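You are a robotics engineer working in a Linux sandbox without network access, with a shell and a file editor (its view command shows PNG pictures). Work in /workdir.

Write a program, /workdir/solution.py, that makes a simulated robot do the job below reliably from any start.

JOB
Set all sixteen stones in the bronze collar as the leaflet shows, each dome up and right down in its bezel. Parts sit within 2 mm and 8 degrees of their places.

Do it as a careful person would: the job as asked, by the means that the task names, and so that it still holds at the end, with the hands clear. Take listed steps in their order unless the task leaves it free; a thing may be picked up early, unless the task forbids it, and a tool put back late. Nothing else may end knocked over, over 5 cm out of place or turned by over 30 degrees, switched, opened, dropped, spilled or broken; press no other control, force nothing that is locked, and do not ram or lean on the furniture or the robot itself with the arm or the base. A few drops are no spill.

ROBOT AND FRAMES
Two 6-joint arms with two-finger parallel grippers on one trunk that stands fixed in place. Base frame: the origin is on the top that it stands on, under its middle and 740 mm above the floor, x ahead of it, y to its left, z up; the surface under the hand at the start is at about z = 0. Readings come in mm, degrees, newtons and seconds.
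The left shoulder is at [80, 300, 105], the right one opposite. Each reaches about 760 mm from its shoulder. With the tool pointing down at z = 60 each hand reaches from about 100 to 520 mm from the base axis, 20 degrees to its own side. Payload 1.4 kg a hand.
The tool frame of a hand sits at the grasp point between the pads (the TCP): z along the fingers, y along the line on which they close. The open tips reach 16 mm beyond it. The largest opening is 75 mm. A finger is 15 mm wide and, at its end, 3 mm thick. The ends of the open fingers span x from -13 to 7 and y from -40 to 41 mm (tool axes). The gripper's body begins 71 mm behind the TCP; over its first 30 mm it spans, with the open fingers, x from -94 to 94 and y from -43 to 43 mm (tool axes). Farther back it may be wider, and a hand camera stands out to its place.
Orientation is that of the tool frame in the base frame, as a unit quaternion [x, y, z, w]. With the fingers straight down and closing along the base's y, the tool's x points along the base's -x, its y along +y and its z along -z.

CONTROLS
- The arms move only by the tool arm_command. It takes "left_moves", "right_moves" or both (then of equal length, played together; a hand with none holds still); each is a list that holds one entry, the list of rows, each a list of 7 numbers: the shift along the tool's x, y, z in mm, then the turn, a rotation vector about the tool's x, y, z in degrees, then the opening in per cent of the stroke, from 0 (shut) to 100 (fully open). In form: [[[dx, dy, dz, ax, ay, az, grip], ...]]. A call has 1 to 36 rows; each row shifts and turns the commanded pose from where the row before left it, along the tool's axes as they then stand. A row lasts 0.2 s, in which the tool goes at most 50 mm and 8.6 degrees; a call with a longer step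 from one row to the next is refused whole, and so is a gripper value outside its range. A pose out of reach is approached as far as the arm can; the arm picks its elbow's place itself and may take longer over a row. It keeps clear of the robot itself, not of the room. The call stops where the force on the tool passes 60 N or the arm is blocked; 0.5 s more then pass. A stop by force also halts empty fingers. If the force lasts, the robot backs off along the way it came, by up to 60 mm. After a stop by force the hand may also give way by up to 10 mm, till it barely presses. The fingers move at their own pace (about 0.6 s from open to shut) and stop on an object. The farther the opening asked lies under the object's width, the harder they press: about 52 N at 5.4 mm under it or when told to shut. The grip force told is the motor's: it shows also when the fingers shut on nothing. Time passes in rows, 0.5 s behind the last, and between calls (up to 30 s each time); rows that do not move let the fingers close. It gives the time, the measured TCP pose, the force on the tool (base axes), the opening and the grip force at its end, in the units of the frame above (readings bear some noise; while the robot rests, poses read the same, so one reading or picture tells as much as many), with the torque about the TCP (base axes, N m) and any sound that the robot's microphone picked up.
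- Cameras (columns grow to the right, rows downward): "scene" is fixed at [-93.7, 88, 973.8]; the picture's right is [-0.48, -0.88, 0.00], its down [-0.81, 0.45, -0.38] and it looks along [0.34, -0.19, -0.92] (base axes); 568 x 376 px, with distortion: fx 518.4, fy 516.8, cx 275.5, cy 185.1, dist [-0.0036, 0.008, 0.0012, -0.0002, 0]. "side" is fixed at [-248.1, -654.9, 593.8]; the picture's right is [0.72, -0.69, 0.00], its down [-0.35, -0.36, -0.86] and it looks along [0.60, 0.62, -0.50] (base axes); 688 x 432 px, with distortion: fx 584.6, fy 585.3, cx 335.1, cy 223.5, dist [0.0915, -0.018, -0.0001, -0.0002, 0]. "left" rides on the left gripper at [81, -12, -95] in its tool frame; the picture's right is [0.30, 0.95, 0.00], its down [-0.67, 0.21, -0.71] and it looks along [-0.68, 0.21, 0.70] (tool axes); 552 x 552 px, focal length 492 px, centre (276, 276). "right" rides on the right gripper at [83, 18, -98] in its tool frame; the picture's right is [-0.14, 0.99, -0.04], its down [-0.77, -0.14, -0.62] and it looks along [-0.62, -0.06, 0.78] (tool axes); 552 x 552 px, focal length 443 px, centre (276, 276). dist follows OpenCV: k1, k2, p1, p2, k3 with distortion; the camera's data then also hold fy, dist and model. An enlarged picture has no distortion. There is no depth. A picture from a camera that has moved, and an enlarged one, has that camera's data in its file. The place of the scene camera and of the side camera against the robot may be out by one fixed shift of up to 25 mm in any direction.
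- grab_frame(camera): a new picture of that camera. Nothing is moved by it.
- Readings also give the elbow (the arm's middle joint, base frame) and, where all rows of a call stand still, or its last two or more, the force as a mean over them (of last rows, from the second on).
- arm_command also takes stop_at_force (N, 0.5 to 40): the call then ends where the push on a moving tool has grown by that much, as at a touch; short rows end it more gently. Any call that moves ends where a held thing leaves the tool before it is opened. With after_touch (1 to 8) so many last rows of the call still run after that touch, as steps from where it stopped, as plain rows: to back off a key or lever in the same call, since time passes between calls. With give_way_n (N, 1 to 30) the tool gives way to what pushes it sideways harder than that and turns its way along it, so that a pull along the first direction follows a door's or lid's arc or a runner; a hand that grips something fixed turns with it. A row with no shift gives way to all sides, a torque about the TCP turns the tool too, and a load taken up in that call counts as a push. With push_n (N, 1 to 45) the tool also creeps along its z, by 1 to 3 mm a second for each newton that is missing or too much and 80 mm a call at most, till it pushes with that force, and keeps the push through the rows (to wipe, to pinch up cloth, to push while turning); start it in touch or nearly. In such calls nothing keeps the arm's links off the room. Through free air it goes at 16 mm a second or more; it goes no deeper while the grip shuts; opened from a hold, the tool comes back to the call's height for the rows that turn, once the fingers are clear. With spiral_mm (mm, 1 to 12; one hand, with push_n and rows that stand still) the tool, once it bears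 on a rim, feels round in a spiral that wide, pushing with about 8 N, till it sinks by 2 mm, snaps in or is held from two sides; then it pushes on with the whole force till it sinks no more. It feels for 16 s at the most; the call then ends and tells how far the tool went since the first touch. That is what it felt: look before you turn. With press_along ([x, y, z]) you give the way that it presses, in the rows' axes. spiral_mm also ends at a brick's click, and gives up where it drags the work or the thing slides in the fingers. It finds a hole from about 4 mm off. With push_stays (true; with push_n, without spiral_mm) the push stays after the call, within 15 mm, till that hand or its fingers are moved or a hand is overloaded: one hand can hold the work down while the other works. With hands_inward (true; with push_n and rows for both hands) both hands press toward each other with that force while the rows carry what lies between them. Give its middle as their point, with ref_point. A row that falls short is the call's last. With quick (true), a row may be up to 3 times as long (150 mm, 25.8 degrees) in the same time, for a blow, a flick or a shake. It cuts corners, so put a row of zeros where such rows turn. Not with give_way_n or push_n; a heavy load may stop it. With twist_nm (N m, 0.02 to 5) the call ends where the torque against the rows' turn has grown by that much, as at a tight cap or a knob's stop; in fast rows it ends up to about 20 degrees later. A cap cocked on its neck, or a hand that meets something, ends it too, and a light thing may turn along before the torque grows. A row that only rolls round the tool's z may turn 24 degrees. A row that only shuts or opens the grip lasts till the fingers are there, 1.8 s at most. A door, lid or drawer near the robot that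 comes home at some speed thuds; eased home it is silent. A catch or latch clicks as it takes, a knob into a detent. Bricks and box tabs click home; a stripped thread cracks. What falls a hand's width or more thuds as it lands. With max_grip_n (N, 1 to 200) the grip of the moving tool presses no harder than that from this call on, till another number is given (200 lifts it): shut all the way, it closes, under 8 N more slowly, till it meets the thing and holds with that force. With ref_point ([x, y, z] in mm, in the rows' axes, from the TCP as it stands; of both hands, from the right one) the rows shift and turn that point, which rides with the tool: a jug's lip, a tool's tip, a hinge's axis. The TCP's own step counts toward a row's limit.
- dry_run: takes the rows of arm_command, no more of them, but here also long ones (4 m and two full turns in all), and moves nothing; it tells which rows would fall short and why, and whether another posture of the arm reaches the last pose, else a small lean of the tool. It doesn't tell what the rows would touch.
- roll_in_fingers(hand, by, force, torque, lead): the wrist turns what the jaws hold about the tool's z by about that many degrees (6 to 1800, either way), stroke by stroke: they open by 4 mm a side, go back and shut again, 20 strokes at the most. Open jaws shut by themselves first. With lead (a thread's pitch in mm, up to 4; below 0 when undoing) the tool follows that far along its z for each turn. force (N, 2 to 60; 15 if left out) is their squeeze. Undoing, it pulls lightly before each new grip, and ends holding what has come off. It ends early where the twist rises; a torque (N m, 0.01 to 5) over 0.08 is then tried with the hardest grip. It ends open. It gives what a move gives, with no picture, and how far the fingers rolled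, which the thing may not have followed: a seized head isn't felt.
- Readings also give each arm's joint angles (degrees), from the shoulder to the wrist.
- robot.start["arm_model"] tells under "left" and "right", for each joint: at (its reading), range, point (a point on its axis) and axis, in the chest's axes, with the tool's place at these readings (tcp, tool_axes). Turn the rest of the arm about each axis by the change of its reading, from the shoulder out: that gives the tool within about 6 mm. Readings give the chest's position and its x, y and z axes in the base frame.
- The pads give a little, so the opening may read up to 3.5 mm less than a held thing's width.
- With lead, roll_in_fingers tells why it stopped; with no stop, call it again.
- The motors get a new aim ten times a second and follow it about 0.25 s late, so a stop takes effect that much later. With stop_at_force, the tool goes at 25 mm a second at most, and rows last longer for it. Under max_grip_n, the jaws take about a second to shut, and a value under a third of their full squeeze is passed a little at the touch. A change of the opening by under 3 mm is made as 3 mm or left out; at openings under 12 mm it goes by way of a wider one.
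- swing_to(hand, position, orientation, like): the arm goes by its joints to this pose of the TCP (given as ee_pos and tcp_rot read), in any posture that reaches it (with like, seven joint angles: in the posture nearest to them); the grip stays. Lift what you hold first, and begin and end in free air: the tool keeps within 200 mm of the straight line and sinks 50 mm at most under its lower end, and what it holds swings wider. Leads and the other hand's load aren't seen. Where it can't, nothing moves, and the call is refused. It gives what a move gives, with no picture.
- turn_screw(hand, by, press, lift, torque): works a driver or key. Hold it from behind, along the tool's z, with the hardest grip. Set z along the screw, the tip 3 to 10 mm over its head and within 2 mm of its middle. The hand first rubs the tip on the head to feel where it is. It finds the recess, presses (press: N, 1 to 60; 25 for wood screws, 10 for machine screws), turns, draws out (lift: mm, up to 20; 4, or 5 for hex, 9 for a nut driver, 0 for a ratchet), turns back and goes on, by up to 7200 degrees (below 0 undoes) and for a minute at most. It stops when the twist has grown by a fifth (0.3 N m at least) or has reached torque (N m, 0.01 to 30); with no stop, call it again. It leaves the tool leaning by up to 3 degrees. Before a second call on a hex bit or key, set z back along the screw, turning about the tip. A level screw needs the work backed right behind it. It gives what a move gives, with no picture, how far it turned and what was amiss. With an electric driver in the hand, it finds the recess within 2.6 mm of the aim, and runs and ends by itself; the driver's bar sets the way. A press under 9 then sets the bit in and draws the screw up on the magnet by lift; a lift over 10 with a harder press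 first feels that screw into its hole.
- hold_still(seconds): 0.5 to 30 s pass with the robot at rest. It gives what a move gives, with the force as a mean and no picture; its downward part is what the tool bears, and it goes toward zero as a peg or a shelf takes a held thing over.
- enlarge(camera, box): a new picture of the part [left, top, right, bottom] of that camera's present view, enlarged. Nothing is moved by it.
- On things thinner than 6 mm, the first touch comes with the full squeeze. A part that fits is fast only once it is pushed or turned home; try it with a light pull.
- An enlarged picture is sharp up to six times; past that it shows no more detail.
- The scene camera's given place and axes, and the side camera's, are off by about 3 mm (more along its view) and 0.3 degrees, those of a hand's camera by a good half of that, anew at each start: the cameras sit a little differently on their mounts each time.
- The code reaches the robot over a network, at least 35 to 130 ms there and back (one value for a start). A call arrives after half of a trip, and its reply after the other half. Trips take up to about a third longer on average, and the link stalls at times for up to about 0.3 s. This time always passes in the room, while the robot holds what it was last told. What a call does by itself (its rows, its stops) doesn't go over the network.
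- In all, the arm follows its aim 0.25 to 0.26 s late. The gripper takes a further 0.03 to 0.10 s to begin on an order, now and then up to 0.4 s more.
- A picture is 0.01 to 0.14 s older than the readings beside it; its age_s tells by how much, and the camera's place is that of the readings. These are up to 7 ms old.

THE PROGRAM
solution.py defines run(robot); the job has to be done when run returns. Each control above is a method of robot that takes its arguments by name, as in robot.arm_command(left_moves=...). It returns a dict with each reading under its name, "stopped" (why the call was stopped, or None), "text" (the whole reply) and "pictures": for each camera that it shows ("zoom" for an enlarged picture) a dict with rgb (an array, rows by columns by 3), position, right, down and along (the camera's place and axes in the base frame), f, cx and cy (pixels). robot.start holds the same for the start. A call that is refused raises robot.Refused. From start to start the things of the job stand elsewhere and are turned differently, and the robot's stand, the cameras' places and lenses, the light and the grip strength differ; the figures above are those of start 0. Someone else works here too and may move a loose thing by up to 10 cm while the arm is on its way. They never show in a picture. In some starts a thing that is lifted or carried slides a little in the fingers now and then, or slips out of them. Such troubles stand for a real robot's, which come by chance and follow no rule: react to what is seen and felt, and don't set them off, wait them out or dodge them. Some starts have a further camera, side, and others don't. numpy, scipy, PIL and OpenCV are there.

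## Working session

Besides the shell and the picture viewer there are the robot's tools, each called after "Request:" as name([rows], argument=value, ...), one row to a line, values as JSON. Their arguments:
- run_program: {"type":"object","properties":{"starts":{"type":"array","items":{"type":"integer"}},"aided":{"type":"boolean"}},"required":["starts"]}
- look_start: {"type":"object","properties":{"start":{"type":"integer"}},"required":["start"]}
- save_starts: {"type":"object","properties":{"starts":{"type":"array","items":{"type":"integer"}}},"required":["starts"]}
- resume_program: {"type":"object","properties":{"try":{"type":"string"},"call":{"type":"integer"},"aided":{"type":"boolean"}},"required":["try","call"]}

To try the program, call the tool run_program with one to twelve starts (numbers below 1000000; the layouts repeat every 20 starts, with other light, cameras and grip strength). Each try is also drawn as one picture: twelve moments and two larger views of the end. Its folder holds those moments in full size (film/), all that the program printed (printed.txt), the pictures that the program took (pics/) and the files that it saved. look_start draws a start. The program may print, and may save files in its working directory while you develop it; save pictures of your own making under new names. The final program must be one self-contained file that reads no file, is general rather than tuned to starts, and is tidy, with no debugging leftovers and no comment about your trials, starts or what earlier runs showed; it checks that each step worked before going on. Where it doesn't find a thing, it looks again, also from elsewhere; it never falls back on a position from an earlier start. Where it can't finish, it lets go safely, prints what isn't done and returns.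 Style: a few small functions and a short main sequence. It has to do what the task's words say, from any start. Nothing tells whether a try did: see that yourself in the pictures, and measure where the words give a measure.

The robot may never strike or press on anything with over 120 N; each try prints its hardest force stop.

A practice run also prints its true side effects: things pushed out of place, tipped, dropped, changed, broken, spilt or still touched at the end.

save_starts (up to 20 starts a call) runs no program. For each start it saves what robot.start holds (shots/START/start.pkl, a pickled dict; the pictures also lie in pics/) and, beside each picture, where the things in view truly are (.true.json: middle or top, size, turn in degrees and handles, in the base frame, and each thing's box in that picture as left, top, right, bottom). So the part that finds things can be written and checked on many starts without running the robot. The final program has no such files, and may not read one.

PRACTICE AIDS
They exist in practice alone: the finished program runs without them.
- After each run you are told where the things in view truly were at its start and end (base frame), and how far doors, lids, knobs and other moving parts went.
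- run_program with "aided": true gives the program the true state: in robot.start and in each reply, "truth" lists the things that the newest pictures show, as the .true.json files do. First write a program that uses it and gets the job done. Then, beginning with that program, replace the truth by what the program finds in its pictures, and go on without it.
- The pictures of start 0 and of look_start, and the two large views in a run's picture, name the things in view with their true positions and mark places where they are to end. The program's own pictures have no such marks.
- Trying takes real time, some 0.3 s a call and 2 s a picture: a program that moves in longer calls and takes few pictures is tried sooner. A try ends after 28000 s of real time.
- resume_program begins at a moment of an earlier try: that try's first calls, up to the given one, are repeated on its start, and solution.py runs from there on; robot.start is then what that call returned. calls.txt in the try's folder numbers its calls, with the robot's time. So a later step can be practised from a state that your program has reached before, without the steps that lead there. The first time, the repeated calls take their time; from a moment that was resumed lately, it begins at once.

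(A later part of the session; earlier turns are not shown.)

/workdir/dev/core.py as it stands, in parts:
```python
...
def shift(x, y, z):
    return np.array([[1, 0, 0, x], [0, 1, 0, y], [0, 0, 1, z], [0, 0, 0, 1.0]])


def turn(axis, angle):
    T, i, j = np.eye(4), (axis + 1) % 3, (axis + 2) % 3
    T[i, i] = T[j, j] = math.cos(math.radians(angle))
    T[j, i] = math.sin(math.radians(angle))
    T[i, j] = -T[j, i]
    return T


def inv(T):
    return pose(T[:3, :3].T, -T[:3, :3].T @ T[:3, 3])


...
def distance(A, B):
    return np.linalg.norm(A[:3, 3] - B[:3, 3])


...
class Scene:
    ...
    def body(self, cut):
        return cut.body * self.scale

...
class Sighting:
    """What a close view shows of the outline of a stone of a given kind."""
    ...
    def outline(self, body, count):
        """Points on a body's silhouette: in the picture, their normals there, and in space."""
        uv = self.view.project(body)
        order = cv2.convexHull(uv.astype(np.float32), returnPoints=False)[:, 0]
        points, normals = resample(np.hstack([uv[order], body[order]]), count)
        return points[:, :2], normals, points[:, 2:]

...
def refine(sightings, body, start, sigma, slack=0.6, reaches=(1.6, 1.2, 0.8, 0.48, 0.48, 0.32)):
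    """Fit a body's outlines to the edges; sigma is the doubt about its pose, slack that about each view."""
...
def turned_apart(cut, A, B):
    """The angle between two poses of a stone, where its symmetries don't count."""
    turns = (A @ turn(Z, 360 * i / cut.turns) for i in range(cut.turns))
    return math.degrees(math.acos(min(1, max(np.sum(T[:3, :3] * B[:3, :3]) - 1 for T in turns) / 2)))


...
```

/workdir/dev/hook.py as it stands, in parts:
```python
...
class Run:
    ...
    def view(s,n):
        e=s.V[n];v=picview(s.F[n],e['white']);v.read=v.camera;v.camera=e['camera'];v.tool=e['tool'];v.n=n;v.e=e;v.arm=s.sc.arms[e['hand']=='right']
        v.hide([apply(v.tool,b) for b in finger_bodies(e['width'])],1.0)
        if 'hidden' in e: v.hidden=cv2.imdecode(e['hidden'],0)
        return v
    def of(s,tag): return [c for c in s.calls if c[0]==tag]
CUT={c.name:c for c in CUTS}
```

```bash
cd /workdir && cat src/p7*.py src/p8*.py
```

```text
# ---------------------------------------------------------------- calibration

def find_collar(scene, arm):
    """Look for the collar from one side after another; give the view, the collar's pose and its scale."""
    known = scene.collar is not None
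    middle = apply(scene.collar, (0, -55, 0)) if known else np.array([290.0, -30, 30])
    for aside, back, out in product((0, -90, 90), (0.3, 0.7), (0.4, 0.8, 0.0)):
        if aim_camera(scene, arm, middle + (0, aside, 0), 420, toward((-back, out * arm.side, 1))):
            view = arm.look()
            found = search_collar(view, [scene.scale] if known else (0.9, 1, 1.1), middle[Z])
            if found:
                return view, *found
    raise Trouble("the collar was not found")


def spread_postures(scene, arm, count):
    """Postures that show the collar and differ as much as may be."""
    middle, boxes = apply(scene.collar, (0, -55, 0)), scene.obstacles()
    tools = [arm.gazing(middle, rotation, reach) for rotation, reach in zip(GAZES, cycle((200, 280, 360)))]
    postures = [arm.solve(tool) for tool in tools if tool[Z, Z] < -0.8 and 100 < tool[Z, 3] < 260]
    postures = [q for q in postures if joint_room(q) > 0 and clearance(arm, q, STROKE, boxes) > 40]
    chosen = [arm.joints()]
    for _ in range(min(count, len(postures))):
        chosen.append(max(postures, key=lambda q: np.linalg.norm((chosen - q) * (2, 1, 1, 1, 1.5, 0.5), axis=1).min()))
    return chosen[1:]


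def calibrate_arm(scene, arm, sightings):
    def learn(view, collar, scale):
        seen = inv(collar) @ view.camera
        sightings.append((arm, view.joints, view.play, pose(seen[:3, :3], seen[:3, 3] / scale)))
        scene.collar, scene.scale, misfit = fit_calibration(scene.arms, sightings, collar, scale)
        return misfit

    misfits = [learn(*find_collar(scene, arm))]
    postures = spread_postures(scene, arm, 12)
    while postures:
        if reach_posture(scene, arm, postures.pop(int(np.argmin(np.abs(postures - arm.joints()).max(1))))):
            view = arm.look()
            matches = match_collar(view, scene.collar, 250, 4, product([scene.scale], (-5, 0, 5)))
            collar, count, share, _ = best_track(view, [(0, scene.scale, scene.collar), *matches])
            if count > 150 and share > 0.7:
                misfits.append(learn(view, collar, scene.scale))
    if len(misfits) < 8 or misfits[-1] > 2.5:
        raise Trouble(f"the {arm.hand} arm could not be calibrated")


def fingertip_offset(arm):
    """How far the fingertips are seen from their expected places, in the tool's axes."""
    rows, sides = [], []
    for body in finger_bodies(arm.read("width"))[0:6:3]:
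        corner, tip = body[2], body[body[:, X] > -10]
        view = arm.look(apply(arm.tool(), corner))
        view.camera, view.hidden = arm.eye, 0 * view.hidden
        fit = search([Sighting(view, RUBBER, corner)], tip - corner, [np.eye(4)], corner, (7, 7, 0), 1, 0.3)[0]
        ray = unit(fit.pose[:3, 3] - arm.eye[:3, 3])
        rows.append(np.eye(3) - np.outer(ray, ray))
        sides.append(rows[-1] @ (arm.eye[:3, 3] - corner))
    return np.linalg.lstsq(np.vstack(rows), np.concatenate(sides), rcond=None)[0]


def calibrate_eye(scene, arm):
    """Find the camera's place against the fingers; two looks before different backgrounds must agree."""
    offsets = []
    for x, y in product((240, 290, 340), (410, 360, 310)):
        travel(scene, arm, shift(x, y * arm.side, 150) @ turn(Y, -15) @ DOWN)
        offset = fingertip_offset(arm)
        for other in offsets:
            if np.linalg.norm(offset - other) < 0.6:
                arm.eye = shift(*-(offset + other) / 2) @ arm.eye
                return
        offsets.append(offset)
    raise Trouble("the fingertips were not found")


def calibrate(scene):
    sightings, scene.collar = [], None
    for arm in scene.arms:
        arm.errors = np.zeros_like(arm.errors)
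    for arm in scene.arms:
        calibrate_arm(scene, arm, sightings)
        calibrate_eye(scene, arm)


def relocate_collar(scene):
    """See whether the block still stands where it did."""
    view, collar, _ = find_collar(scene, scene.working)
    level = shift(*view.at_height(view.project(collar[:3, 3]), scene.collar[Z, 3])) @ turn(Z, heading(collar))
    if distance(level, scene.collar) > 2.5 or abs(heading(inv(level) @ scene.collar)) > 1:
        scene.collar = level


# ---------------------------------------------------------------- the leaflet

LEAFLET_WIDTH, LEAFLET_HEIGHT, LEAFLET_LEAN = 420, 300, 30
# On the sheet, from the middle of its lower edge: each panel's top left corner, and the plan in the last one.
PANELS = np.array([(-202 + 101 * column, 271 - 88 * row) for row in range(3) for column in range(4)])
STEP_ICON, PLAN_ORIGIN, PLAN_SCALE = np.array([90.2, -9.0]), np.array([151.7, 62.0]), 0.32


def locate_leaflet(scene, views):
    """The sheet's pose, from the pattern of its panels."""
    xs, ys = np.arange(-500, 500, 2.0), np.arange(0, 272, 2.0)
    pattern = np.zeros((len(ys), LEAFLET_WIDTH // 2 + 1), np.float32)
    for number, (x, y) in enumerate((PANELS + (LEAFLET_WIDTH // 2, 0)) // 2):
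        y += 3 * (number >= 10)
        pattern[y - 41:y - 11, x + 3:x + 49] = 2 if number in (0, 10, 11) else 1
    pattern -= pattern.mean()
    levels = [np.log(view.rgb[..., 2] + 10) for view in views]
    inks = [(ndimage.grey_closing(level, 120) - level) * (1 - view.hidden) for view, level in zip(views, levels)]

    def match(x, yaw):
        sheet = shift(x, 0, scene.table() + 2) @ turn(Z, yaw - 90) @ turn(X, 90 - LEAFLET_LEAN)
        ink = sum(view.flatten(ink, sheet, xs, ys) for view, ink in zip(views, inks))
        scores = cv2.matchTemplate(ink, pattern, cv2.TM_CCORR)[0]
        return scores.max(), x, yaw, sheet @ shift(xs[scores.argmax()] + LEAFLET_WIDTH / 2, 0, 0)

    x, yaw = 470, 0
    for step, count in ((14, 7), (4, 3), (1, 3)):
        steps = step * np.arange(-count, count + 1)
        _, x, yaw, sheet = max((match(x + a, yaw + b / 5) for a, b in product(steps, steps)), key=lambda m: m[0])
    return sheet


def printed_kind(views, point, size):
    """The kind of stone whose colour is printed at a point, or None."""
    for view in views:
        uv = view.project(point) + view.px_per_mm(point) * size * grid(*[np.linspace(-1, 1, 5)] * 2)[None]
        if view.shows(uv).all():
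            hue, saturation, _ = cv2.cvtColor(np.median(sample(view.rgb, uv), 1)[None], cv2.COLOR_RGB2HSV)[0, 0]
            nearest = min(KINDS, key=lambda kind: abs((hue - KINDS[kind][0] + 180) % 360 - 180))
            return nearest if saturation > 0.25 else HOWLITE
    return None


def printed_bezels(scene, views, sheet):
    """The bezels in the order of the steps; empty unless these agree with the plan in the first view."""
    _, _, drawn = next(match_collar(views[0], sheet @ shift(*PLAN_ORIGIN, 0), 60, 1, [(PLAN_SCALE, 0)]))
    plan, ordered = [], []
    for cut, radius, angle in STEPS:
        for angle in sorted({angle, -angle}):
            kind = printed_kind(views[:1], apply(drawn, lifted(PLAN_SCALE * polar(radius, angle))), 1)
            plan.append(Bezel(kind, cut, turn(Z, angle) @ shift(0, -radius * scene.scale, HALF_HEIGHT * scene.scale)))
    for (cut, _, angle), panel in zip(STEPS, PANELS[1:]):
        kind = printed_kind(views, apply(sheet, lifted(panel + STEP_ICON)), 3)
        step = [bezel for bezel in plan if kind and (bezel.kind, bezel.cut) == (kind, cut) and bezel not in ordered]
        if len(step) != (2 if angle else 1):
            return []
        ordered += step
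    return ordered


def paper_white(view):
    pixels = cv2.blur(view.rgb, (3, 3)).reshape(-1, 3)
    white = np.median(pixels[pixels.min(1) >= np.percentile(pixels.min(1), 93)], 0)
    return white / white.mean()


def read_leaflet(scene):
    """Find the leaflet, balance the cameras on its paper, and read which stone goes where, and when."""
    views, middle = [], np.array([530.0, -20, 110])
    for aside, arm in product((0.35, 0.15, 0.6), scene.arms[::-1]):
        if not aim_camera(scene, arm, middle, 480, toward((-1, aside * arm.side, 0.5))):
            continue
        arm.white = np.ones(3)
        arm.white = paper_white(arm.look())
        views.append(arm.look())
        sheet = locate_leaflet(scene, views)
        middle = apply(sheet, (0, LEAFLET_HEIGHT * 0.4, 0))
        close = arm.look(apply(sheet, lifted(PLAN_ORIGIN)), 80)
        scene.bezels = printed_bezels(scene, [close] + views[::-1], sheet)
        if scene.bezels and len(views) > 1:
            scene.leaflet = box(sheet, (-LEAFLET_WIDTH / 2 - 3, -10, -150), (LEAFLET_WIDTH / 2 + 3, LEAFLET_HEIGHT, 3))
            return
    raise Trouble("the leaflet could not be read")


# ---------------------------------------------------------------- finding the stones

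TRAY_HALF = np.array([115.0, 65.0])
GOOD_FIT = 0.42


def survey(scene, near, side=(-0.1, 0, 1)):
    """Views that together cover the bench, beginning near a point."""
    cells = scene.ground(grid(np.arange(130, 560, 30), np.arange(-510, 511, 30)))
    cells = cells[gaps(cells, scene.furniture()) > 5]
    cells = cells[np.argsort(np.linalg.norm(cells[:, :2] - near[:2], axis=1))]
    while len(cells):
        close = np.linalg.norm(cells - cells[0], axis=1) < 110
        point = cells[close].mean(0)
        cells = cells[(np.linalg.norm(cells - point, axis=1) > 35) & (np.arange(len(cells)) > 0)]
        for arm, reach in product(scene.nearest_arms(point), (370, 280)):
            if aim_camera(scene, arm, point, reach, toward(side)):
                view = arm.look()
                view.hide_boxes(scene.furniture())
                around = cells[:, None] + grid((-22, 22), (-22, 22), (8,))
                cells = cells[~view.shows(view.project(around)).all(1)] if len(cells) else cells
                yield view
                break


def find_trays(scene, views):
    """The two trays, from their thin brown borders."""
    xs, ys, top = np.arange(-60, 700, 2.0), np.arange(-640, 640, 2.0), scene.table() + TRAY_HEIGHT
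    lines, counts = 0, 0.1
    for view in views:
        hue, saturation, value = cv2.split(cv2.cvtColor(view.rgb, cv2.COLOR_RGB2HSV))
        brown = (np.abs((hue + 165) % 360 - 180) < 22) & (saturation > 0.25) & (view.hidden == 0)
        line = brown & (value < 0.85 * ndimage.grey_closing(value, 21))
        lines += view.flatten(np.float32(line), shift(0, 0, top), xs, ys)
        counts += view.flatten(np.float32(view.hidden == 0), shift(0, 0, top), xs, ys)
    cells = lifted(grid(ys, xs)[:, ::-1], top - 1)
    lines *= (gaps(cells, [scene.block()]) > 8).reshape(lines.shape) / counts
    trays = []

    def match(yaw):
        corners = apply(turn(Z, yaw), lifted((TRAY_HALF - 2) * [(1, 1), (1, -1), (-1, -1), (-1, 1)]))[:, :2] / 2 + 75
        pattern = cv2.polylines(np.zeros((151, 151), np.float32), [np.int32(corners * 16)], True, 1, 1, shift=4)
        _, score, _, (i, j) = cv2.minMaxLoc(cv2.matchTemplate(lines, cv2.blur(pattern, (3, 3)), cv2.TM_CCORR))
        return score / pattern.sum(), shift(xs[i + 75], ys[j + 75], top) @ turn(Z, yaw)

    for _ in range(2):
        score, frame = max(map(match, range(180)), key=lambda m: m[0])
        if score > 0.15:
            trays.append(box(frame, (*-TRAY_HALF, -20), (*TRAY_HALF, -1)))
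            lines *= (gaps(cells, trays) > 8).reshape(lines.shape)
    return trays


def spots(scene, view, kind):
    """Blobs that may be stones of this kind: how strong each is, and where it would lie."""
    middle = view.at_height(np.multiply(view.hidden.shape[::-1], (0.5, 0.4)), scene.table())
    size = max(1.0, view.px_per_mm(middle))
    smooth = cv2.GaussianBlur(view.rgb, (0, 0), 0.7 * size)
    like = likeness(smooth, kind) * (1 - view.hidden)
    for body in scene.bodies():
        like *= 1 - view.cover(body, 2 * size)
    like = cv2.GaussianBlur(like, (0, 0), 3 * size)

    def stands_out(image, rank):
        ring = [ndimage.shift(image, step, order=0, mode="nearest") for step in polar(17 * size, np.arange(0, 360, 45))]
        return image - np.sort(ring, 0)[rank]

    strength = stands_out(like, 4) * (kind != HOWLITE) * ramp(cv2.blur(like, (int(80 * size),) * 2), 0.5, 0.1)
    if kind in (HOWLITE, "amber"):
        level = np.log(cv2.GaussianBlur(smooth[..., 2 if kind == HOWLITE else 0], (0, 0), 2.5 * size) + 10)
        strength = np.maximum(strength, 0.5 * np.tanh(4 * stands_out(level, 6)) * ramp(like, 0.6, 0.85))
    peaks = np.argwhere((strength == ndimage.maximum_filter(strength, int(22 * size))) & (strength > 0.1) & (like > 0.5))
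    for row, column in peaks:
        line = view.at_height((column + 0.5, row + 0.5), scene.table() + np.arange(44.0, 6, -1)[:, None])
        yield strength[row, column], line[np.argmax(line[:, Z] <= scene.ground(line)[:, Z] + HALF_HEIGHT)]


def sight(scene, arm, kind, point, radius=26):
    """A close view of a stone, in which what lies before it is masked."""
    view = arm.look(point, radius)
    eye = view.camera[:3, 3]
    away = math.dist(eye, point)
    view.hide_boxes([scene.block()] + scene.trays + scene.furniture(), away, scene.ground([point])[0, Z] + 3)
    view.hide([body for body in scene.bodies()
               if 8 < math.dist(body.mean(0), point) < 70 and math.dist(body.mean(0), eye) < away], 0.5)
    return Sighting(view, kind, point)


def face_anew(scene, point, slant, eyes):
    """Face a point at about this slant, from another side than the earlier eyes; give the arm that does, or None."""
    def cost(sights):
        repeats = sum(np.maximum(0, 70 - angle_between(sights, eye - point)) for eye in eyes)
        return np.abs(angle_between(sights, UP) - slant) + 0.7 * repeats + 60 * blocked(point, sights, scene.obstacles())

    for arm, reach in product(scene.nearest_arms(point), (200, 270)):
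        if aim_camera(scene, arm, point, reach, cost):
            eyes.append((arm.tool() @ arm.eye)[:3, 3])
            return arm
    return None


def turned_apart(cut, A, B):
    """The angle between two poses of a stone, where its symmetries don't count."""
    turns = (A @ turn(Z, 360 * i / cut.turns) for i in range(cut.turns))
    return math.degrees(math.acos(min(1, max(np.sum(T[:3, :3] * B[:3, :3]) - 1 for T in turns) / 2)))


def fit_cut(scene, sightings, cut, point):
    """Poses in which a stone of this cut may lie near a point."""
    body = scene.body(cut)
    upright = search(sightings, body, orientations(cut, [0], 8), point, (8, 8, 8), 2, 1.0)
    for fit in upright:
        fit.score += 0.03
    fits = upright + search(sightings, body, orientations(cut, range(18, 181, 18), 18), point, (6, 6, 6), 16)
    best = max(fits, key=lambda fit: fit.score).pose
    tumbled = [pose(best[:3, :3], 0) @ turn(axis, angle) for axis in (X, Y) for angle in (90, 180, 270)]
    return fits + search(sightings, body, tumbled, best[:3, 3], (2, 2, 2), 6)


def identify(scene, sightings, kind, point):
    """The likeliest cut and fit of a stone near a point, and its lead over any other reading."""
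    fits = [(fit, cut) for cut in {bezel.cut for bezel in scene.bezels if bezel.kind == kind}
            for fit in fit_cut(scene, sightings, cut, point)]
    best, cut = max(fits, key=lambda pair: pair[0].score)
    rivals = [fit.score for fit, other in fits if other is not cut or turned_apart(cut, fit.pose, best.pose) > 20]
    return cut, best, best.score - max(rivals, default=0)


def inspect(scene, kind, point):
    """Look at a spot from several sides, and note the stone if one of this kind lies there."""
    sightings, eyes, fit = [], [], None
    for slant in (15, 55, 55, 40, 40):
        if not (arm := face_anew(scene, point, slant, eyes)):
            break
        sightings.append(sight(scene, arm, kind, point, 32 if sightings else 38))
        if len(sightings) == 1:
            near = [place for _, place in spots(scene, sightings[0].view, kind) if math.dist(place[:2], point[:2]) < 22]
            point = min(near, key=lambda place: math.dist(place, point), default=point)
        if len(sightings) != 2:
            cut, fit, lead = identify(scene, sightings, kind, point)
            if fit.score < GOOD_FIT - 0.07 or len(sightings) > 2 and min(lead, fit.score - GOOD_FIT) > 0.08:
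                break
    if fit and fit.score > GOOD_FIT and all(math.dist(body.mean(0), fit.pose[:3, 3]) > 9 for body in scene.bodies()):
        scene.stones.append(Stone(kind, cut, fit.pose))


def examine(scene, views, kind, least, tried):
    """Inspect the strongest untried spots in these views while stones of this kind are missing."""
    for _ in range(10):
        if not scene.misses(kind):
            return
        fresh = [(strength, point) for view in views for strength, point in spots(scene, view, kind)
                 if strength > least and 60 < point[X] < 600 and abs(point[Y]) < 600
                 and all(math.dist(point[:2], old[:2]) > 10 for old in tried)]
        if not fresh:
            return
        tried.append(max(fresh, key=lambda spot: spot[0])[1])
        inspect(scene, kind, tried[-1])


def take_stock(scene):
    """Find the trays and the loose stones."""
    views = list(survey(scene, np.array([250, 400 * scene.working.side])))
    scene.trays = find_trays(scene, views)
    for kind in (*KINDS, HOWLITE):
        examine(scene, views, kind, 0.1, [])
    relocate_collar(scene)


def find_again(scene, kind):
    """Search for the missing stones of a kind, from where one was handled last outward, then from other sides."""
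    near = scene.ground([scene.last_handled])[0] + HALF_HEIGHT * UP
    inspect(scene, kind, near)
    for side in ((-0.1, 0, 1), (-0.3, 0.5, 1), (-0.3, -0.5, 1)):
        views, tried, sweep = [], [], survey(scene, near, side)
        while scene.misses(kind) and (view := next(sweep, None)):
            views.append(view)
            examine(scene, [view], kind, 0.3 if kind == HOWLITE else 0.5, tried)
        examine(scene, views, kind, 0.1, tried)
```

```bash
cd /workdir && cat dev/hook.py dev/ed.py dev/t24.py dev/sol_hook.py build.sh; ls runs; ls dev
```

```text
"""logging harness"""
from ld import *
import core,os,traceback,resource,copy
class Proxy:
    def __init__(s,r,n=0): s.r=r;s.n=n;s.start=r.start;s.Refused=r.Refused;s.clock=r.start.get('clock',0);s.truth=r.start.get('truth')
    def __getattr__(s,k):
        f=getattr(s.r,k)
        def g(**kw):
            s.n+=1;x=f(**kw);s.clock=x.get('clock',s.clock)
            if x.get('truth') and k!='arm_command': s.truth=x['truth']
            t=x.get('text','')
            if k=='arm_command':
                if x['stopped']: P('!! STOP',x['stopped'])
                for l in t.split('\n'):
                    if 'sound' in l.lower() or 'thud' in l.lower(): P('!! SOUND',l[:150])
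                for h in('left','right'):
                    if h+'_moves' in kw and np.linalg.norm(x[h+'_contact_force'])>22: P('!! FORCE',h,x[h+'_contact_force'])
            return x
        return g
G=dict(depth=0,views=[],ims={},calls=[])
def P(*a): print('%4d %4d %4d'%(G['px'].n,G['px'].clock,time.process_time()),' '*G['depth'],*a,file=G['out'])
def ps(T): return '(%.1f %.1f %.1f t%.0f h%.0f)'%(*T[:3,3],tilt(T),heading(T))
def nm(o): return o.kind[:5]+'-'+o.cut.name[:4]
def img(k,im): G['ims'].setdefault(k,[]).append(cv2.imencode('.jpg',im,[1,92])[1])
def wrap(name,pre=None,post=None):
    f=getattr(core,name)
    def g(*a,**k):
        if pre: pre(*a,**k)
        G['depth']+=bool(pre)
        try: r=f(*a,**k)
        except Trouble as e:
            if not hasattr(e,'said'): P('!! TROUBLE',name,e);e.said=1
            raise
        finally: G['depth']-=bool(pre)
        if post: post(r,*a,**k)
        return r
    setattr(core,name,g)
def state(sc):
    s=copy.copy(sc);s.arms=[copy.copy(a) for a in sc.arms]
    s.working=s.arms[sc.arms.index(sc.working)] if sc.working else None
    for a in s.arms:
        a.robot=None;a.reply={k:v for k,v in a.reply.items() if k not in('pictures','arm_model','text','truth')};a.lens=copy.copy(a.lens);a.lens.rgb=None;a.lens.hidden=np.broadcast_to(np.uint8(0),a.lens.hidden.shape)[:,:0];a.shape=sc.arms[0].lens.hidden.shape
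    return pickle.dumps(s)
def unstate(b,px=None):
    s=pickle.loads(b)
    for a in s.arms: a.robot=px;a.lens.hidden=np.zeros(a.shape,np.uint8)
    return s
def install():
    look=Arm.look
    def lk(arm,*a):
        v=look(arm,*a);v.n=G['px'].n+1
        G['views'].append(dict(n=v.n,hand=arm.hand,camera=v.camera,tool=v.tool,white=arm.white,width=arm.read('width'),truth=G['px'].truth));return v
    Arm.look=lk
    def cp(tag,sc,*x): G['calls'].append((tag,G['px'].n,state(sc),x))
    wrap('calibrate',lambda sc:G.update(sc=sc),lambda r,sc:P('cal',round(sc.scale,3),ps(sc.collar),[(a.bracket-a.eye)[:3,3] for a in sc.arms],G['mis']))
    wrap('fit_calibration',None,lambda r,a,s,*x:G.update(mis=(len(s),round(float(r[2]),2))))
    wrap('read_leaflet',lambda sc:cp('leaf',sc),lambda r,sc:P('leaflet',[b.kind[:3] for b in sc.bezels[::2]],[a.white for a in sc.arms]))
    wrap('take_stock',lambda sc:cp('stock',sc),lambda r,sc:P('stock',len(sc.stones),'trays',len(sc.trays),'missing',[k for k in(*KINDS,HOWLITE) if sc.misses(k)]))
    wrap('find_again',lambda sc,k:P('find_again',k,sc.last_handled))
    def sg(r,sc,arm,kind,p,*a): G['last']=r;G.setdefault('S',[]).append(r);del G['S'][:-6];G['views'][-1].update(kind=kind,p=p,hidden=cv2.imencode('.png',r.view.hidden)[1])
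    wrap('sight',None,sg)
    def fc(r,sc,S,cut,p): G['fits'][cut]=max(r,key=lambda f:f.score)
    wrap('fit_cut',None,fc)
    def i0(sc,k,p): G.update(S=[],fits={},ns=len(sc.stones))
    def i1(r,sc,k,p):
        ok=len(sc.stones)>G['ns'];F=G['fits']
        G['calls'].append(('inspect',G['px'].n,None,(k,p,[s.view.n for s in G['S']],{c.name:(f.score,f.pose) for c,f in F.items()},ok)))
        if not F: P('inspect',k,p,'no fit',len(G['S']));return
        c=max(F,key=lambda c:F[c].score);f=F[c]
        P('inspect',k[:5],'OK' if ok else 'no',len(G['S']),c.name[:4],ps(f.pose),'h%.1f'%(f.pose[2,3]-sc.table()),'d%.0f'%math.dist(p,f.pose[:3,3]),[round(float(x.score),2) for x in F.values()])
        for s in (G['S']*3)[:3]: img('inspect',draw(s.view,sc.body(c),f.pose,130,22,'%d %.2f%s'%(s.view.n,f.score,'' if ok else ' NO')))
    wrap('inspect',i0,i1)
    def a0(sc,b): cp('advance',sc,sc.bezels.index(b));P('== advance',sc.bezels.index(b),nm(b))
    wrap('advance',a0)
    wrap('pick',lambda sc,m:P('pick',m.arm.hand,nm(m.stone),ps(m.stone.pose),'slant %.0f w %.0f cost %.0f/%.0f'%(m.hold.slant,m.hold.width,m.cost,m.hold.cost)),lambda r,sc,m:P(' width',m.arm.read('width')))
    def ss(f,sc,arm,st,ex,*a):
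        t=inv(arm.tool());P('spot','held' if arm.load else 'lying','%.2f seen %.2f'%(f.score,f.seen),(t@f.pose)[:3,3],'d',(t@f.pose-t@ex)[:3,3],twist(t@f.pose@inv(ex)@inv(t))[3:].round(0))
        G['calls'].append(('spot',G['last'].view.n,None,(st.kind,st.cut.name,ex,f.pose,f.score,bool(arm.load))))
        img('spot',draw(G['last'].view,sc.body(st.cut),f.pose,160,20,'%d %.2f'%(G['last'].view.n,f.score)))
    wrap('spot_stone',None,ss)
    wrap('put_down',lambda sc,arm,b=None:(cp('put',sc,sc.bezels.index(b) if b else None),P('put_down')),lambda r,sc,*a:P(' at',sc.last_handled))
    wrap('set_stone',lambda sc,arm,b:P('set'))
    wrap('let_go',lambda arm,*a:P('let_go',ps(arm.tool()@arm.load.pose) if arm.load else '','off',(arm.tool()-G['goal'])[:3,3] if a else '',arm.read('contact_force')))
    wrap('seating_pose',None,lambda r,sc,arm,seat:(G.update(goal=r),P('tool-goal',(arm.tool()-r)[:3,3],twist(inv(r)@arm.tool())[3:].round(1))))
    def tc(r,v,c,s,*a):
        if len(a)>1:
            p=v.tool[:3,3];P('collar',r[1],round(r[2],2),apply(r[0]@inv(c),p)-p,twist(inv(c)@r[0])[3:]);G['views'][-1].update(hidden=cv2.imencode('.png',v.hidden)[1]);G['calls'].append(('track',v.n,None,(c,s,r)))
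    wrap('track_collar',None,tc)
    wrap('relocate_collar',lambda sc,a:P('!! relocate'),lambda r,sc,a:P(ps(sc.collar)))
    wrap('refine',None,lambda r,*a,**k:G.update(R=G.get('R',[])[-1:]+[r]))
    def se(r,sc,b,S):
        f=max(G['R'],key=lambda f:f.score);P('seated' if r else '!! NOT SEATED',nm(b),'%.2f'%f.score,twist(inv(b.seat)@f.pose).round(1))
        G['calls'].append(('seated',G['px'].n,None,(b.kind,b.cut.name,b.seat,[(s.view.n,s.view.camera) for s in S],r)))
        for s in S: img('spot' if len(S)==1 else 'final',draw(s.view,sc.body(b.cut),f.pose,160,20,'%d S%d %.2f'%(s.view.n,r,f.score)))
    wrap('is_seated',None,se)
    wrap('check_collar',lambda sc:(cp('check',sc),P('== check')))
    wrap('recover',lambda sc:P('recover'))
def main(robot,resume=None,body=None):
    G['out']=open('log.txt','w',buffering=1);G['px']=px=Proxy(robot)
    if resume:
        tag,n,b,x=next(c for c in load('/workdir/runs/%s/log.pkl'%resume[0])['calls'] if c[1]==resume[1] and c[2]);px.n=n
        sc=G['sc']=unstate(b,px);cuts={c.name:c for c in CUTS}
        for o in sc.stones+sc.bezels+[a.load for a in sc.arms if a.load]: o.cut=cuts[o.cut.name]
        Scene.__init__=lambda s,r:s.__dict__.update(sc.__dict__)
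        G['mis']=0
        for k in ['calibrate','read_leaflet','take_stock'][:{'leaf':1,'stock':2}.get(tag,3)]: setattr(core,k,lambda sc:None)
    install()
    try: (body or core.run)(px)
    except Exception: P('!! CRASH',traceback.format_exc());print('CRASH')
    P('end mem',resource.getrusage(0).ru_maxrss//1024)
    pickle.dump(dict(views={v['n']:v for v in G['views']},calls=G['calls'],scene=state(G['sc']),truth0=robot.start.get('truth')),open('log.pkl','wb'))
    for k,ims in G['ims'].items():
        per={'inspect':72}.get(k,50)
        for i in range(0,len(ims),per): mont([cv2.imdecode(x,1) for x in ims[i:i+per]],12 if k=='inspect' else 10,'%s%d.jpg'%(k,i//per))
class Run:
    def __init__(s,name):
        s.dir='/workdir/runs/'+name;s.d=load(s.dir+'/log.pkl');s.V=s.d['views'];s.calls=s.d['calls'];s.sc=s.state(s.d['scene'])
        s.F=dict(zip(sorted(s.V),sorted(glob.glob(s.dir+'/pics/*zoom.png'),key=lambda p:int(p.split('/')[-1][:-9]))[-len(s.V):]))
    def state(s,b):
        sc=unstate(b)
        for o in sc.stones+sc.bezels+[a.load for a in sc.arms if a.load]: o.cut=CUT[o.cut.name]
        return sc
    def view(s,n):
        e=s.V[n];v=picview(s.F[n],e['white']);v.read=v.camera;v.camera=e['camera'];v.tool=e['tool'];v.n=n;v.e=e;v.arm=s.sc.arms[e['hand']=='right']
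        v.hide([apply(v.tool,b) for b in finger_bodies(e['width'])],1.0)
        if 'hidden' in e: v.hidden=cv2.imdecode(e['hidden'],0)
        return v
    def of(s,tag): return [c for c in s.calls if c[0]==tag]
CUT={c.name:c for c in CUTS}

def sub(p,*prs):
    p='/workdir/src/'+p;s=open(p).read()
    for a,b in prs:
        assert a in s,(p,a)
        s=s.replace(a,b)
    open(p,'w').write(s)
def between(p,a,b,new):
    p='/workdir/src/'+p;s=open(p).read();i=s.index(a);j=s.index(b,i) if b else len(s);open(p,'w').write(s[:i]+new+s[j:])
from hook import *
r=Run('010_start9');sc=r.sc;out=[]
for c in r.of('seated'):
    k,cn,seat,vs,ok=c[3];cut=CUT[cn]
    for n,cam in vs:
        v=r.view(n);v.camera=cam;S=Sighting(v,k,seat[:3,3]);rim=(-99,-99,-3.75*sc.scale)
        F=[refine([S],np.maximum(sc.body(cut)+h*UP,rim),seat,(.5,.5,.5,3,3,3),.3) for h in(0,2.5,4.5)]
        out.append((n,F[0].score,F[0].score-max(f.score for f in F[1:]),distance(F[0].pose,seat),turned_apart(cut,F[0].pose,seat),F[0].seen))
o=np.array(out);print(np.percentile(o[:,1:],[0,5,50,95,100],axis=0));print(o[(o[:,1]<.42)|(o[:,2]<.05)|(o[:,3]>1.1)|(o[:,4]>4)])
for c in r.of('inspect'):
    k,p,ns,F,ok=c[3];v=r.view(ns[0]);p=r.V[ns[1]]['p']
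    print(k[:3],int(ok),'%.2f'%identify(sc,[Sighting(v,k,p)],k,p)[1].score,end=' | ')
import sys
sys.path.insert(0,'/workdir/dev')
import hook
def run(robot): hook.main(robot)
cd /workdir && cat src/p*.py > dev/core.py
002_start0
003_start0
004_start14
005_start0
005_start13
005_start20
005_start3
006_start1
007_start1
008_start0
008_start11
008_start13
008_start16
008_start17
008_start3
008_start9
009_start2
009_start4
010_start2
010_start9
011_start2
011_start9
012_start9
__pycache__
base.py
collar.py
core.py
ed.py
exp_ctrl.py
hook.py
ld.py
mont.py
sol_hook.py
t1.py
t10.py
t11.py
t12.py
t13.py
t14.py
t15.py
t16.py
t17.py
t18.py
t19.py
t2.py
t20.py
t21.py
t22.py
t23.py
t24.py
t3.py
t4.py
t5.py
t6.py
t7.py
t8.py
t9.py
```

```bash
cd /workdir && ls runs/010_start9 && cat dev/ld.py dev/mont.py && grep -n "== advance" runs/010_start9/log.txt | head -50 && sed -n 60,110p runs/010_start9/log.txt
```

```text
calls.txt
film
film.png
final0.jpg
final1.jpg
inspect0.jpg
inspect1.jpg
inspect2.jpg
log.pkl
log.txt
pics
printed.txt
solution.py
spot0.jpg
spot1.jpg
spot2.jpg
spot3.jpg
import sys;sys.path.insert(0,'/workdir/dev')
from core import *
from mont import mont
import pickle,glob,time
np.set_printoptions(precision=2, suppress=True, linewidth=200)
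def load(f): return pickle.load(open(f,'rb'))
def mkview(e,white=np.ones(3)):
    v=View(dict(rgb=cv2.imdecode(e['png'],1),f=e['f'],cx=e['c'][0],cy=e['c'][1]),e['camera'],white)
    v.tool=e['tool'];v.hide([apply(v.tool,b) for b in finger_bodies(e['width'])],1.0);return v
def bgr(v): return np.ascontiguousarray(np.clip(v.rgb,0,255).astype(np.uint8)[:,:,::-1])
def poly(im,uv,col=(0,255,0),closed=True): cv2.polylines(im,[np.round((np.clip(uv,-5e3,5e3)-.5)*16).astype(np.int32)],closed,col,1,cv2.LINE_AA,4)
FILES=sorted(glob.glob('/workdir/runs/00[78]*/log.pkl'))
CUTS=[LARGE_DROP,HEXAGON,SQUARE,ROUND,OVAL,DROP]
def cutof(n): return LARGE_DROP if 'large' in n else next(c for c in CUTS if n.endswith(c.name))
def kindof(n): return n.replace('large ','').split()[0]
def whites(d):
    W={}
    for e in d['log']:
        if e['tag']=='leaflet' and e['hand'] not in W:
            v=mkview(e);p=cv2.blur(v.rgb,(3,3)).reshape(-1,3);p=p[p.max(1)<250];m=p.min(1)
            w=np.median(p[m>np.percentile(m,93)],0);W[e['hand']]=w/w.mean()
    return W
def stones_of(d):
    W=whites(d);G={}
    for e in d['log']:
        if e['tag']=='stone': G.setdefault(tuple(e['truth']['centre']),[]).append(e)
    for es in G.values():
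        yield es[0]['truth'],es[0]['p'],[mkview(e,W[e['hand']]) for e in es]
def draw(v,body,T,size=200,r=20,txt=None):
    im=bgr(v);poly(im,hull(v.project(apply(T,body))),(255,0,255));poly(im,v.project(apply(T,[(0,0,0),(0,0,14)])),(0,255,255))
    c=v.project(T[:3,3]);k=size/(2*r*v.px_per_mm(T[:3,3]))
    im=cv2.warpAffine(cv2.GaussianBlur(im,(0,0),max(.01,.4/k)),np.array([[k,0,size/2-k*c[0]],[0,k,size/2-k*c[1]]]),(size,size))
    if txt: cv2.putText(im,txt,(2,12),0,.42,(0,255,255),1)
    return im
import json
def picview(p,white=np.ones(3)):
    j=json.load(open(p[:-4]+'.json'));j['rgb']=cv2.imread(p)[:,:,::-1];return View(j,camera_pose(j),white)
import sys,cv2,numpy as np
def mont(ims,cols,out=None,size=None):
    if size: ims=[cv2.resize(i,(size,int(i.shape[0]*size/i.shape[1])),interpolation=cv2.INTER_AREA if size<i.shape[1] else cv2.INTER_CUBIC) for i in ims]
    h=max(i.shape[0] for i in ims);w=max(i.shape[1] for i in ims)
    rows=(len(ims)+cols-1)//cols
    M=np.zeros((rows*h,cols*w,3),np.uint8)
    for k,i in enumerate(ims): M[k//cols*h:k//cols*h+i.shape[0],k%cols*w:k%cols*w+i.shape[1]]=i
    if out: cv2.imwrite(out,M)
    return M
if __name__=='__main__':
    out,cols,size=sys.argv[1],int(sys.argv[2]),int(sys.argv[3])
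    ims=[]
    for f in sys.argv[4:]:
        i=cv2.imread(f); cv2.putText(i,f.split('/')[-1][:-4],(3,18),0,0.6,(0,255,255),1); ims.append(i)
    mont(ims,cols,out,size or None)
26: 323  722  106  == advance 0 howli-hexa
41: 353  750  106  == advance 1 amber-squa
56: 384  780  107  == advance 2 amber-squa
88: 474  864  109  == advance 2 amber-squa
105: 513  905  110  == advance 3 lapis-squa
113: 531  932  111  == advance 3 lapis-squa
130: 567  973  113  == advance 4 lapis-squa
138: 587 1005  114  == advance 4 lapis-squa
148: 616 1067  121  == advance 4 lapis-squa
165: 655 1125  129  == advance 5 malac-cabo
183: 695 1163  130  == advance 6 malac-cabo
191: 716 1186  131  == advance 6 malac-cabo
201: 740 1221  133  == advance 6 malac-cabo
218: 782 1286  138  == advance 7 lapis-larg
233: 814 1320  139  == advance 8 turqu-drop
248: 843 1353  140  == advance 9 turqu-drop
263: 875 1390  140  == advance 10 malac-drop
278: 908 1428  141  == advance 11 malac-drop
293: 938 1458  142  == advance 12 ameth-oval
317:1007 1517  143  == advance 13 ameth-oval
332:1037 1550  143  == advance 14 carne-oval
348:1070 1580  144  == advance 15 carne-oval
386:1151 1630  146  == advance 3 lapis-squa
404:1202 1716  155  == advance 8 turqu-drop
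423:1262 1811  168  == advance 9 turqu-drop
453:1349 1878  169  == advance 10 malac-drop
471:1394 1940  173  == advance 13 ameth-oval
489:1444 2022  179  == advance 14 carne-oval
499:1498 2142  192  == advance 14 carne-oval
558:1584 2250  202  == advance 14 carne-oval
572:1647 2378  214  == advance 14 carne-oval
583:1687 2470  220  == advance 14 carne-oval
593:1712 2508  221  == advance 14 carne-oval
611:1749 2547  223  == advance 15 carne-oval
616:1759 2557  223  == advance 15 carne-oval
623:1773 2590  227  == advance 15 carne-oval
633:1798 2626  229  == advance 15 carne-oval
 393  793  107    width 12.0
 393  793  107   set
 395  798  107    spot held 0.58 seen 0.44 [ 1.53 -0.23 16.25] d [0.15 0.16 0.11] [ 1.  0. -1.]
 396  798  107    collar 236 1.05 [-0.13 -0.13 -0.31] [-0.09 -0.1  -0.01]
 396  798  107    tool-goal [ 0.9   1.44 27.16] [ 0.6 -0.1 -0.9]
 399  800  107    spot held 0.66 seen 0.46 [ 1.76 -0.38 15.2 ] d [ 0.23 -0.15 -1.05] [-9.  8. -7.]
 400  800  107    collar 188 1.06 [ 0.04 -0.2  -0.02] [-0.02 -0.07 -0.02]
 400  800  107    tool-goal [-1.18 -1.77  8.08] [-8.9  7.5 -7. ]
 411  809  108    spot held 0.58 seen 0.46 [ 2.14 -0.43 15.34] d [ 0.38 -0.05  0.14] [ 0. -0. -0.]
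 412  809  108    collar 209 0.96 [ 0.16 -0.23  0.03] [-0.02 -0.09  0.02]
 412  809  108    tool-goal [ 0.35 -0.07  5.74] [ 0.1 -0.1 -0.2]
 422  817  108    spot held 0.62 seen 0.45 [ 1.82 -0.48 15.31] d [-0.32 -0.05 -0.03] [-1. -8.  1.]
 423  817  108    collar 208 0.95 [-0.23 -0.51 -0.04] [-0.06 -0.14 -0.05]
 423  817  108    tool-goal [-0.68  1.42  6.8 ] [-0.6 -7.6  0.8]
 434  826  108    spot held 0.68 seen 0.45 [ 2.36  0.25 14.76] d [ 0.54  0.73 -0.55] [10. -0.  6.]
 435  826  108    collar 203 1.09 [-0.   -0.24 -0.48] [-0.17 -0.19 -0.01]
 435  826  108    tool-goal [1.69 1.82 5.72] [9.6 0.1 6. ]
 446  835  108    spot held 0.71 seen 0.45 [ 2.4  -0.81 14.89] d [ 0.05 -1.06  0.13] [-0. -0.  0.]
 447  835  108    collar 179 1.05 [-0.91 -0.68 -0.33] [-0.15 -0.14 -0.11]
 447  835  108    tool-goal [0.16 0.78 5.55] [-0.2  0.3  0.1]
 458  844  108    spot held 0.58 seen 0.45 [ 2.58 -0.04 14.99] d [0.18 0.76 0.1 ] [-0.  0.  0.]
 459  844  108    collar 185 1.07 [ 0.56  0.31 -0.43] [-0.16 -0.04  0.1 ]
 459  844  108    tool-goal [-1.12 -0.33  5.47] [0.3 0.4 0.4]
 465  850  108    !! TROUBLE set_stone the stone does not go into its bezel
 465  850  108  recover
 466  852  108   put_down
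 471  860  109    let_go (279.8 230.1 3.9 t5 h158) off  [0.7, -1.6, 4.7]
 474  864  109    at [280.  230.    2.7]
 474  864  109  == advance 2 amber-squa
 474  864  109   find_again amber [280.  230.    2.7]
 480  875  110    inspect amber OK 3 squa (280.3 229.5 1.6 t0 h72) h6.4 d1 [0.68]
 480  875  110   pick left amber-squa (280.3 229.5 1.6 t0 h72) slant 10 w 13 cost 20/18
 483  879  110    spot lying 0.71 seen 1.00 [ 2.93  0.74 35.51] d [-1.61  0.07  0.01] [-1. -0.  0.]
 492  887  110    spot held 0.57 seen 0.35 [-0.87  0.66 14.22] d [-0.65  0.82  0.84] [-0. -0.  1.]
 492  887  110    width 12.2
 492  887  110   set
 494  892  110    spot held 0.47 seen 0.33 [-0.62  0.7  14.25] d [0.24 0.05 0.02] [-1.  0.  1.]
 495  892  110    collar 195 1.07 [-0.07  0.1   0.38] [-0.15 -0.27 -0.06]
 495  892  110    tool-goal [ 2.13  3.03 19.01] [-1.4  1.   0.8]
 500  895  110    spot held 0.61 seen 0.35 [-0.54  0.64 14.41] d [ 0.09 -0.06  0.16] [ 1.  0. -1.]
 501  895  110    collar 174 1.07 [ 0.15  0.32 -0.09] [-0.22 -0.25  0.03]
 501  895  110    tool-goal [-1.47 -0.87  7.81] [ 0.7  0.  -0.8]
 507  901  110    let_go (289.0 -122.5 31.8 t0 h21) off [0.35 0.16 0.93] [0.2, -0.2, 1.4]
 512  905  110    collar 246 1.05 [-0.63  0.03 -0.07] [-0.2  -0.18 -0.09]
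 513  905  110    seated amber-squa 0.60 [ 0.  -0.1  0.4 -0.4 -0.  -0.9]
 513  905  110  == advance 3 lapis-squa
 513  905  110   pick left lapis-squa (422.7 216.0 3.8 t89 h178) slant 45 w 16 cost 57/52
 516  911  110    spot lying 0.73 seen 1.00 [18.86  1.42 28.43] d [0.81 0.2  0.44] [-0. -0.  0.]
 523  917  111    spot held 0.93 seen 0.60 [ 0.2   0.73 13.22] d [-1.41  0.96  1.98] [-6.  1. -5.]
 523  917  111    width 15.6
 523  917  111   put_down
```

View /workdir/runs/010_start9/final0.jpg

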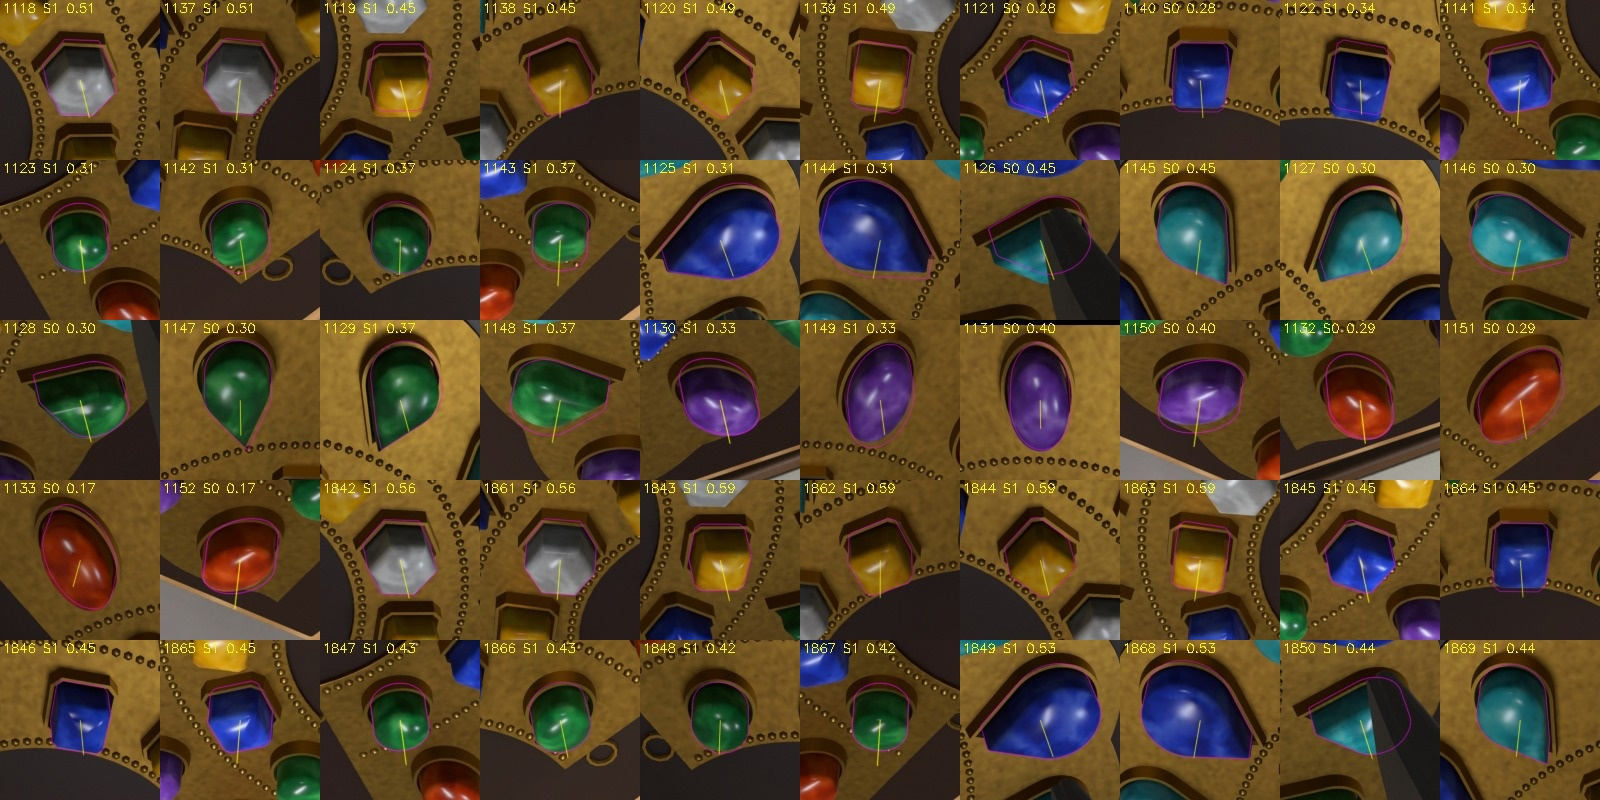

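```bash
cd /workdir && cat > dev/t25.py <<'E'
from hook import *
r=Run('010_start9');sc=r.sc;rng=np.random.default_rng(0);pos=[];neg={'flat':[],'tilt':[],'flip':[]}
def chk(S,cut,seat):
    f=refine([S],np.maximum(sc.body(cut),(-99,-99,-3.75*sc.scale)),seat,(.6,.6,.6,3,3,3),.01)
    return f.score,distance(f.pose,seat),turned_apart(cut,f.pose,seat)
for c in r.of('seated'):
    k,cn,seat,vs,ok=c[3];cut=CUT[cn]
    if len(vs)<2 or vs[0][0]<1800: continue
    SS=[]
    for n,cam in vs:
        v=r.view(n);v.camera=cam;SS.append(Sighting(v,k,seat[:3,3]))
    pos.append([chk(S,cut,seat) for S in SS])
    for a in rng.uniform(0,360,8):
        R=turn(Z,a);w=np.ptp(cut.outline@R[:2,0]);t=np.degrees(np.arcsin(4.3/(w-1)))
        for key,M in(('flat',R@shift(2.5,0,4.5)@inv(R)),('tilt',R@shift(2.2,0,2.15-7.5)@turn(Y,-t)@shift(0,0,7.5)@inv(R))):
            neg[key].append([chk(S,cut,seat@inv(M)) for S in SS])
pos=np.array(pos);print(np.percentile(pos.reshape(-1,3),[0,10,50,90,100],axis=0))
for th in((.35,1.4,6),(.35,1.2,5),(.4,1.2,5)):
    ok=lambda x:(x[...,0]>th[0])&(x[...,1]<th[1])&(x[...,2]<th[2])
    print(th,ok(pos).mean(),{k:(ok(np.array(v)).mean(),ok(np.array(v)).all(1).mean()) for k,v in neg.items() if v})
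E
python dev/t25.py
```

```text
[[0.32 0.14 0.16]
 [0.44 0.27 0.43]
 [0.54 0.58 0.93]
 [0.68 0.89 1.84]
 [0.84 1.03 2.49]]
(0.35, 1.4, 6) 0.96875 {'flat': (np.float64(0.23046875), np.float64(0.0625)), 'tilt': (np.float64(0.4765625), np.float64(0.21875))}
(0.35, 1.2, 5) 0.96875 {'flat': (np.float64(0.2109375), np.float64(0.0625)), 'tilt': (np.float64(0.47265625), np.float64(0.21875))}
(0.4, 1.2, 5) 0.9375 {'flat': (np.float64(0.15625), np.float64(0.015625)), 'tilt': (np.float64(0.30859375), np.float64(0.078125))}
```

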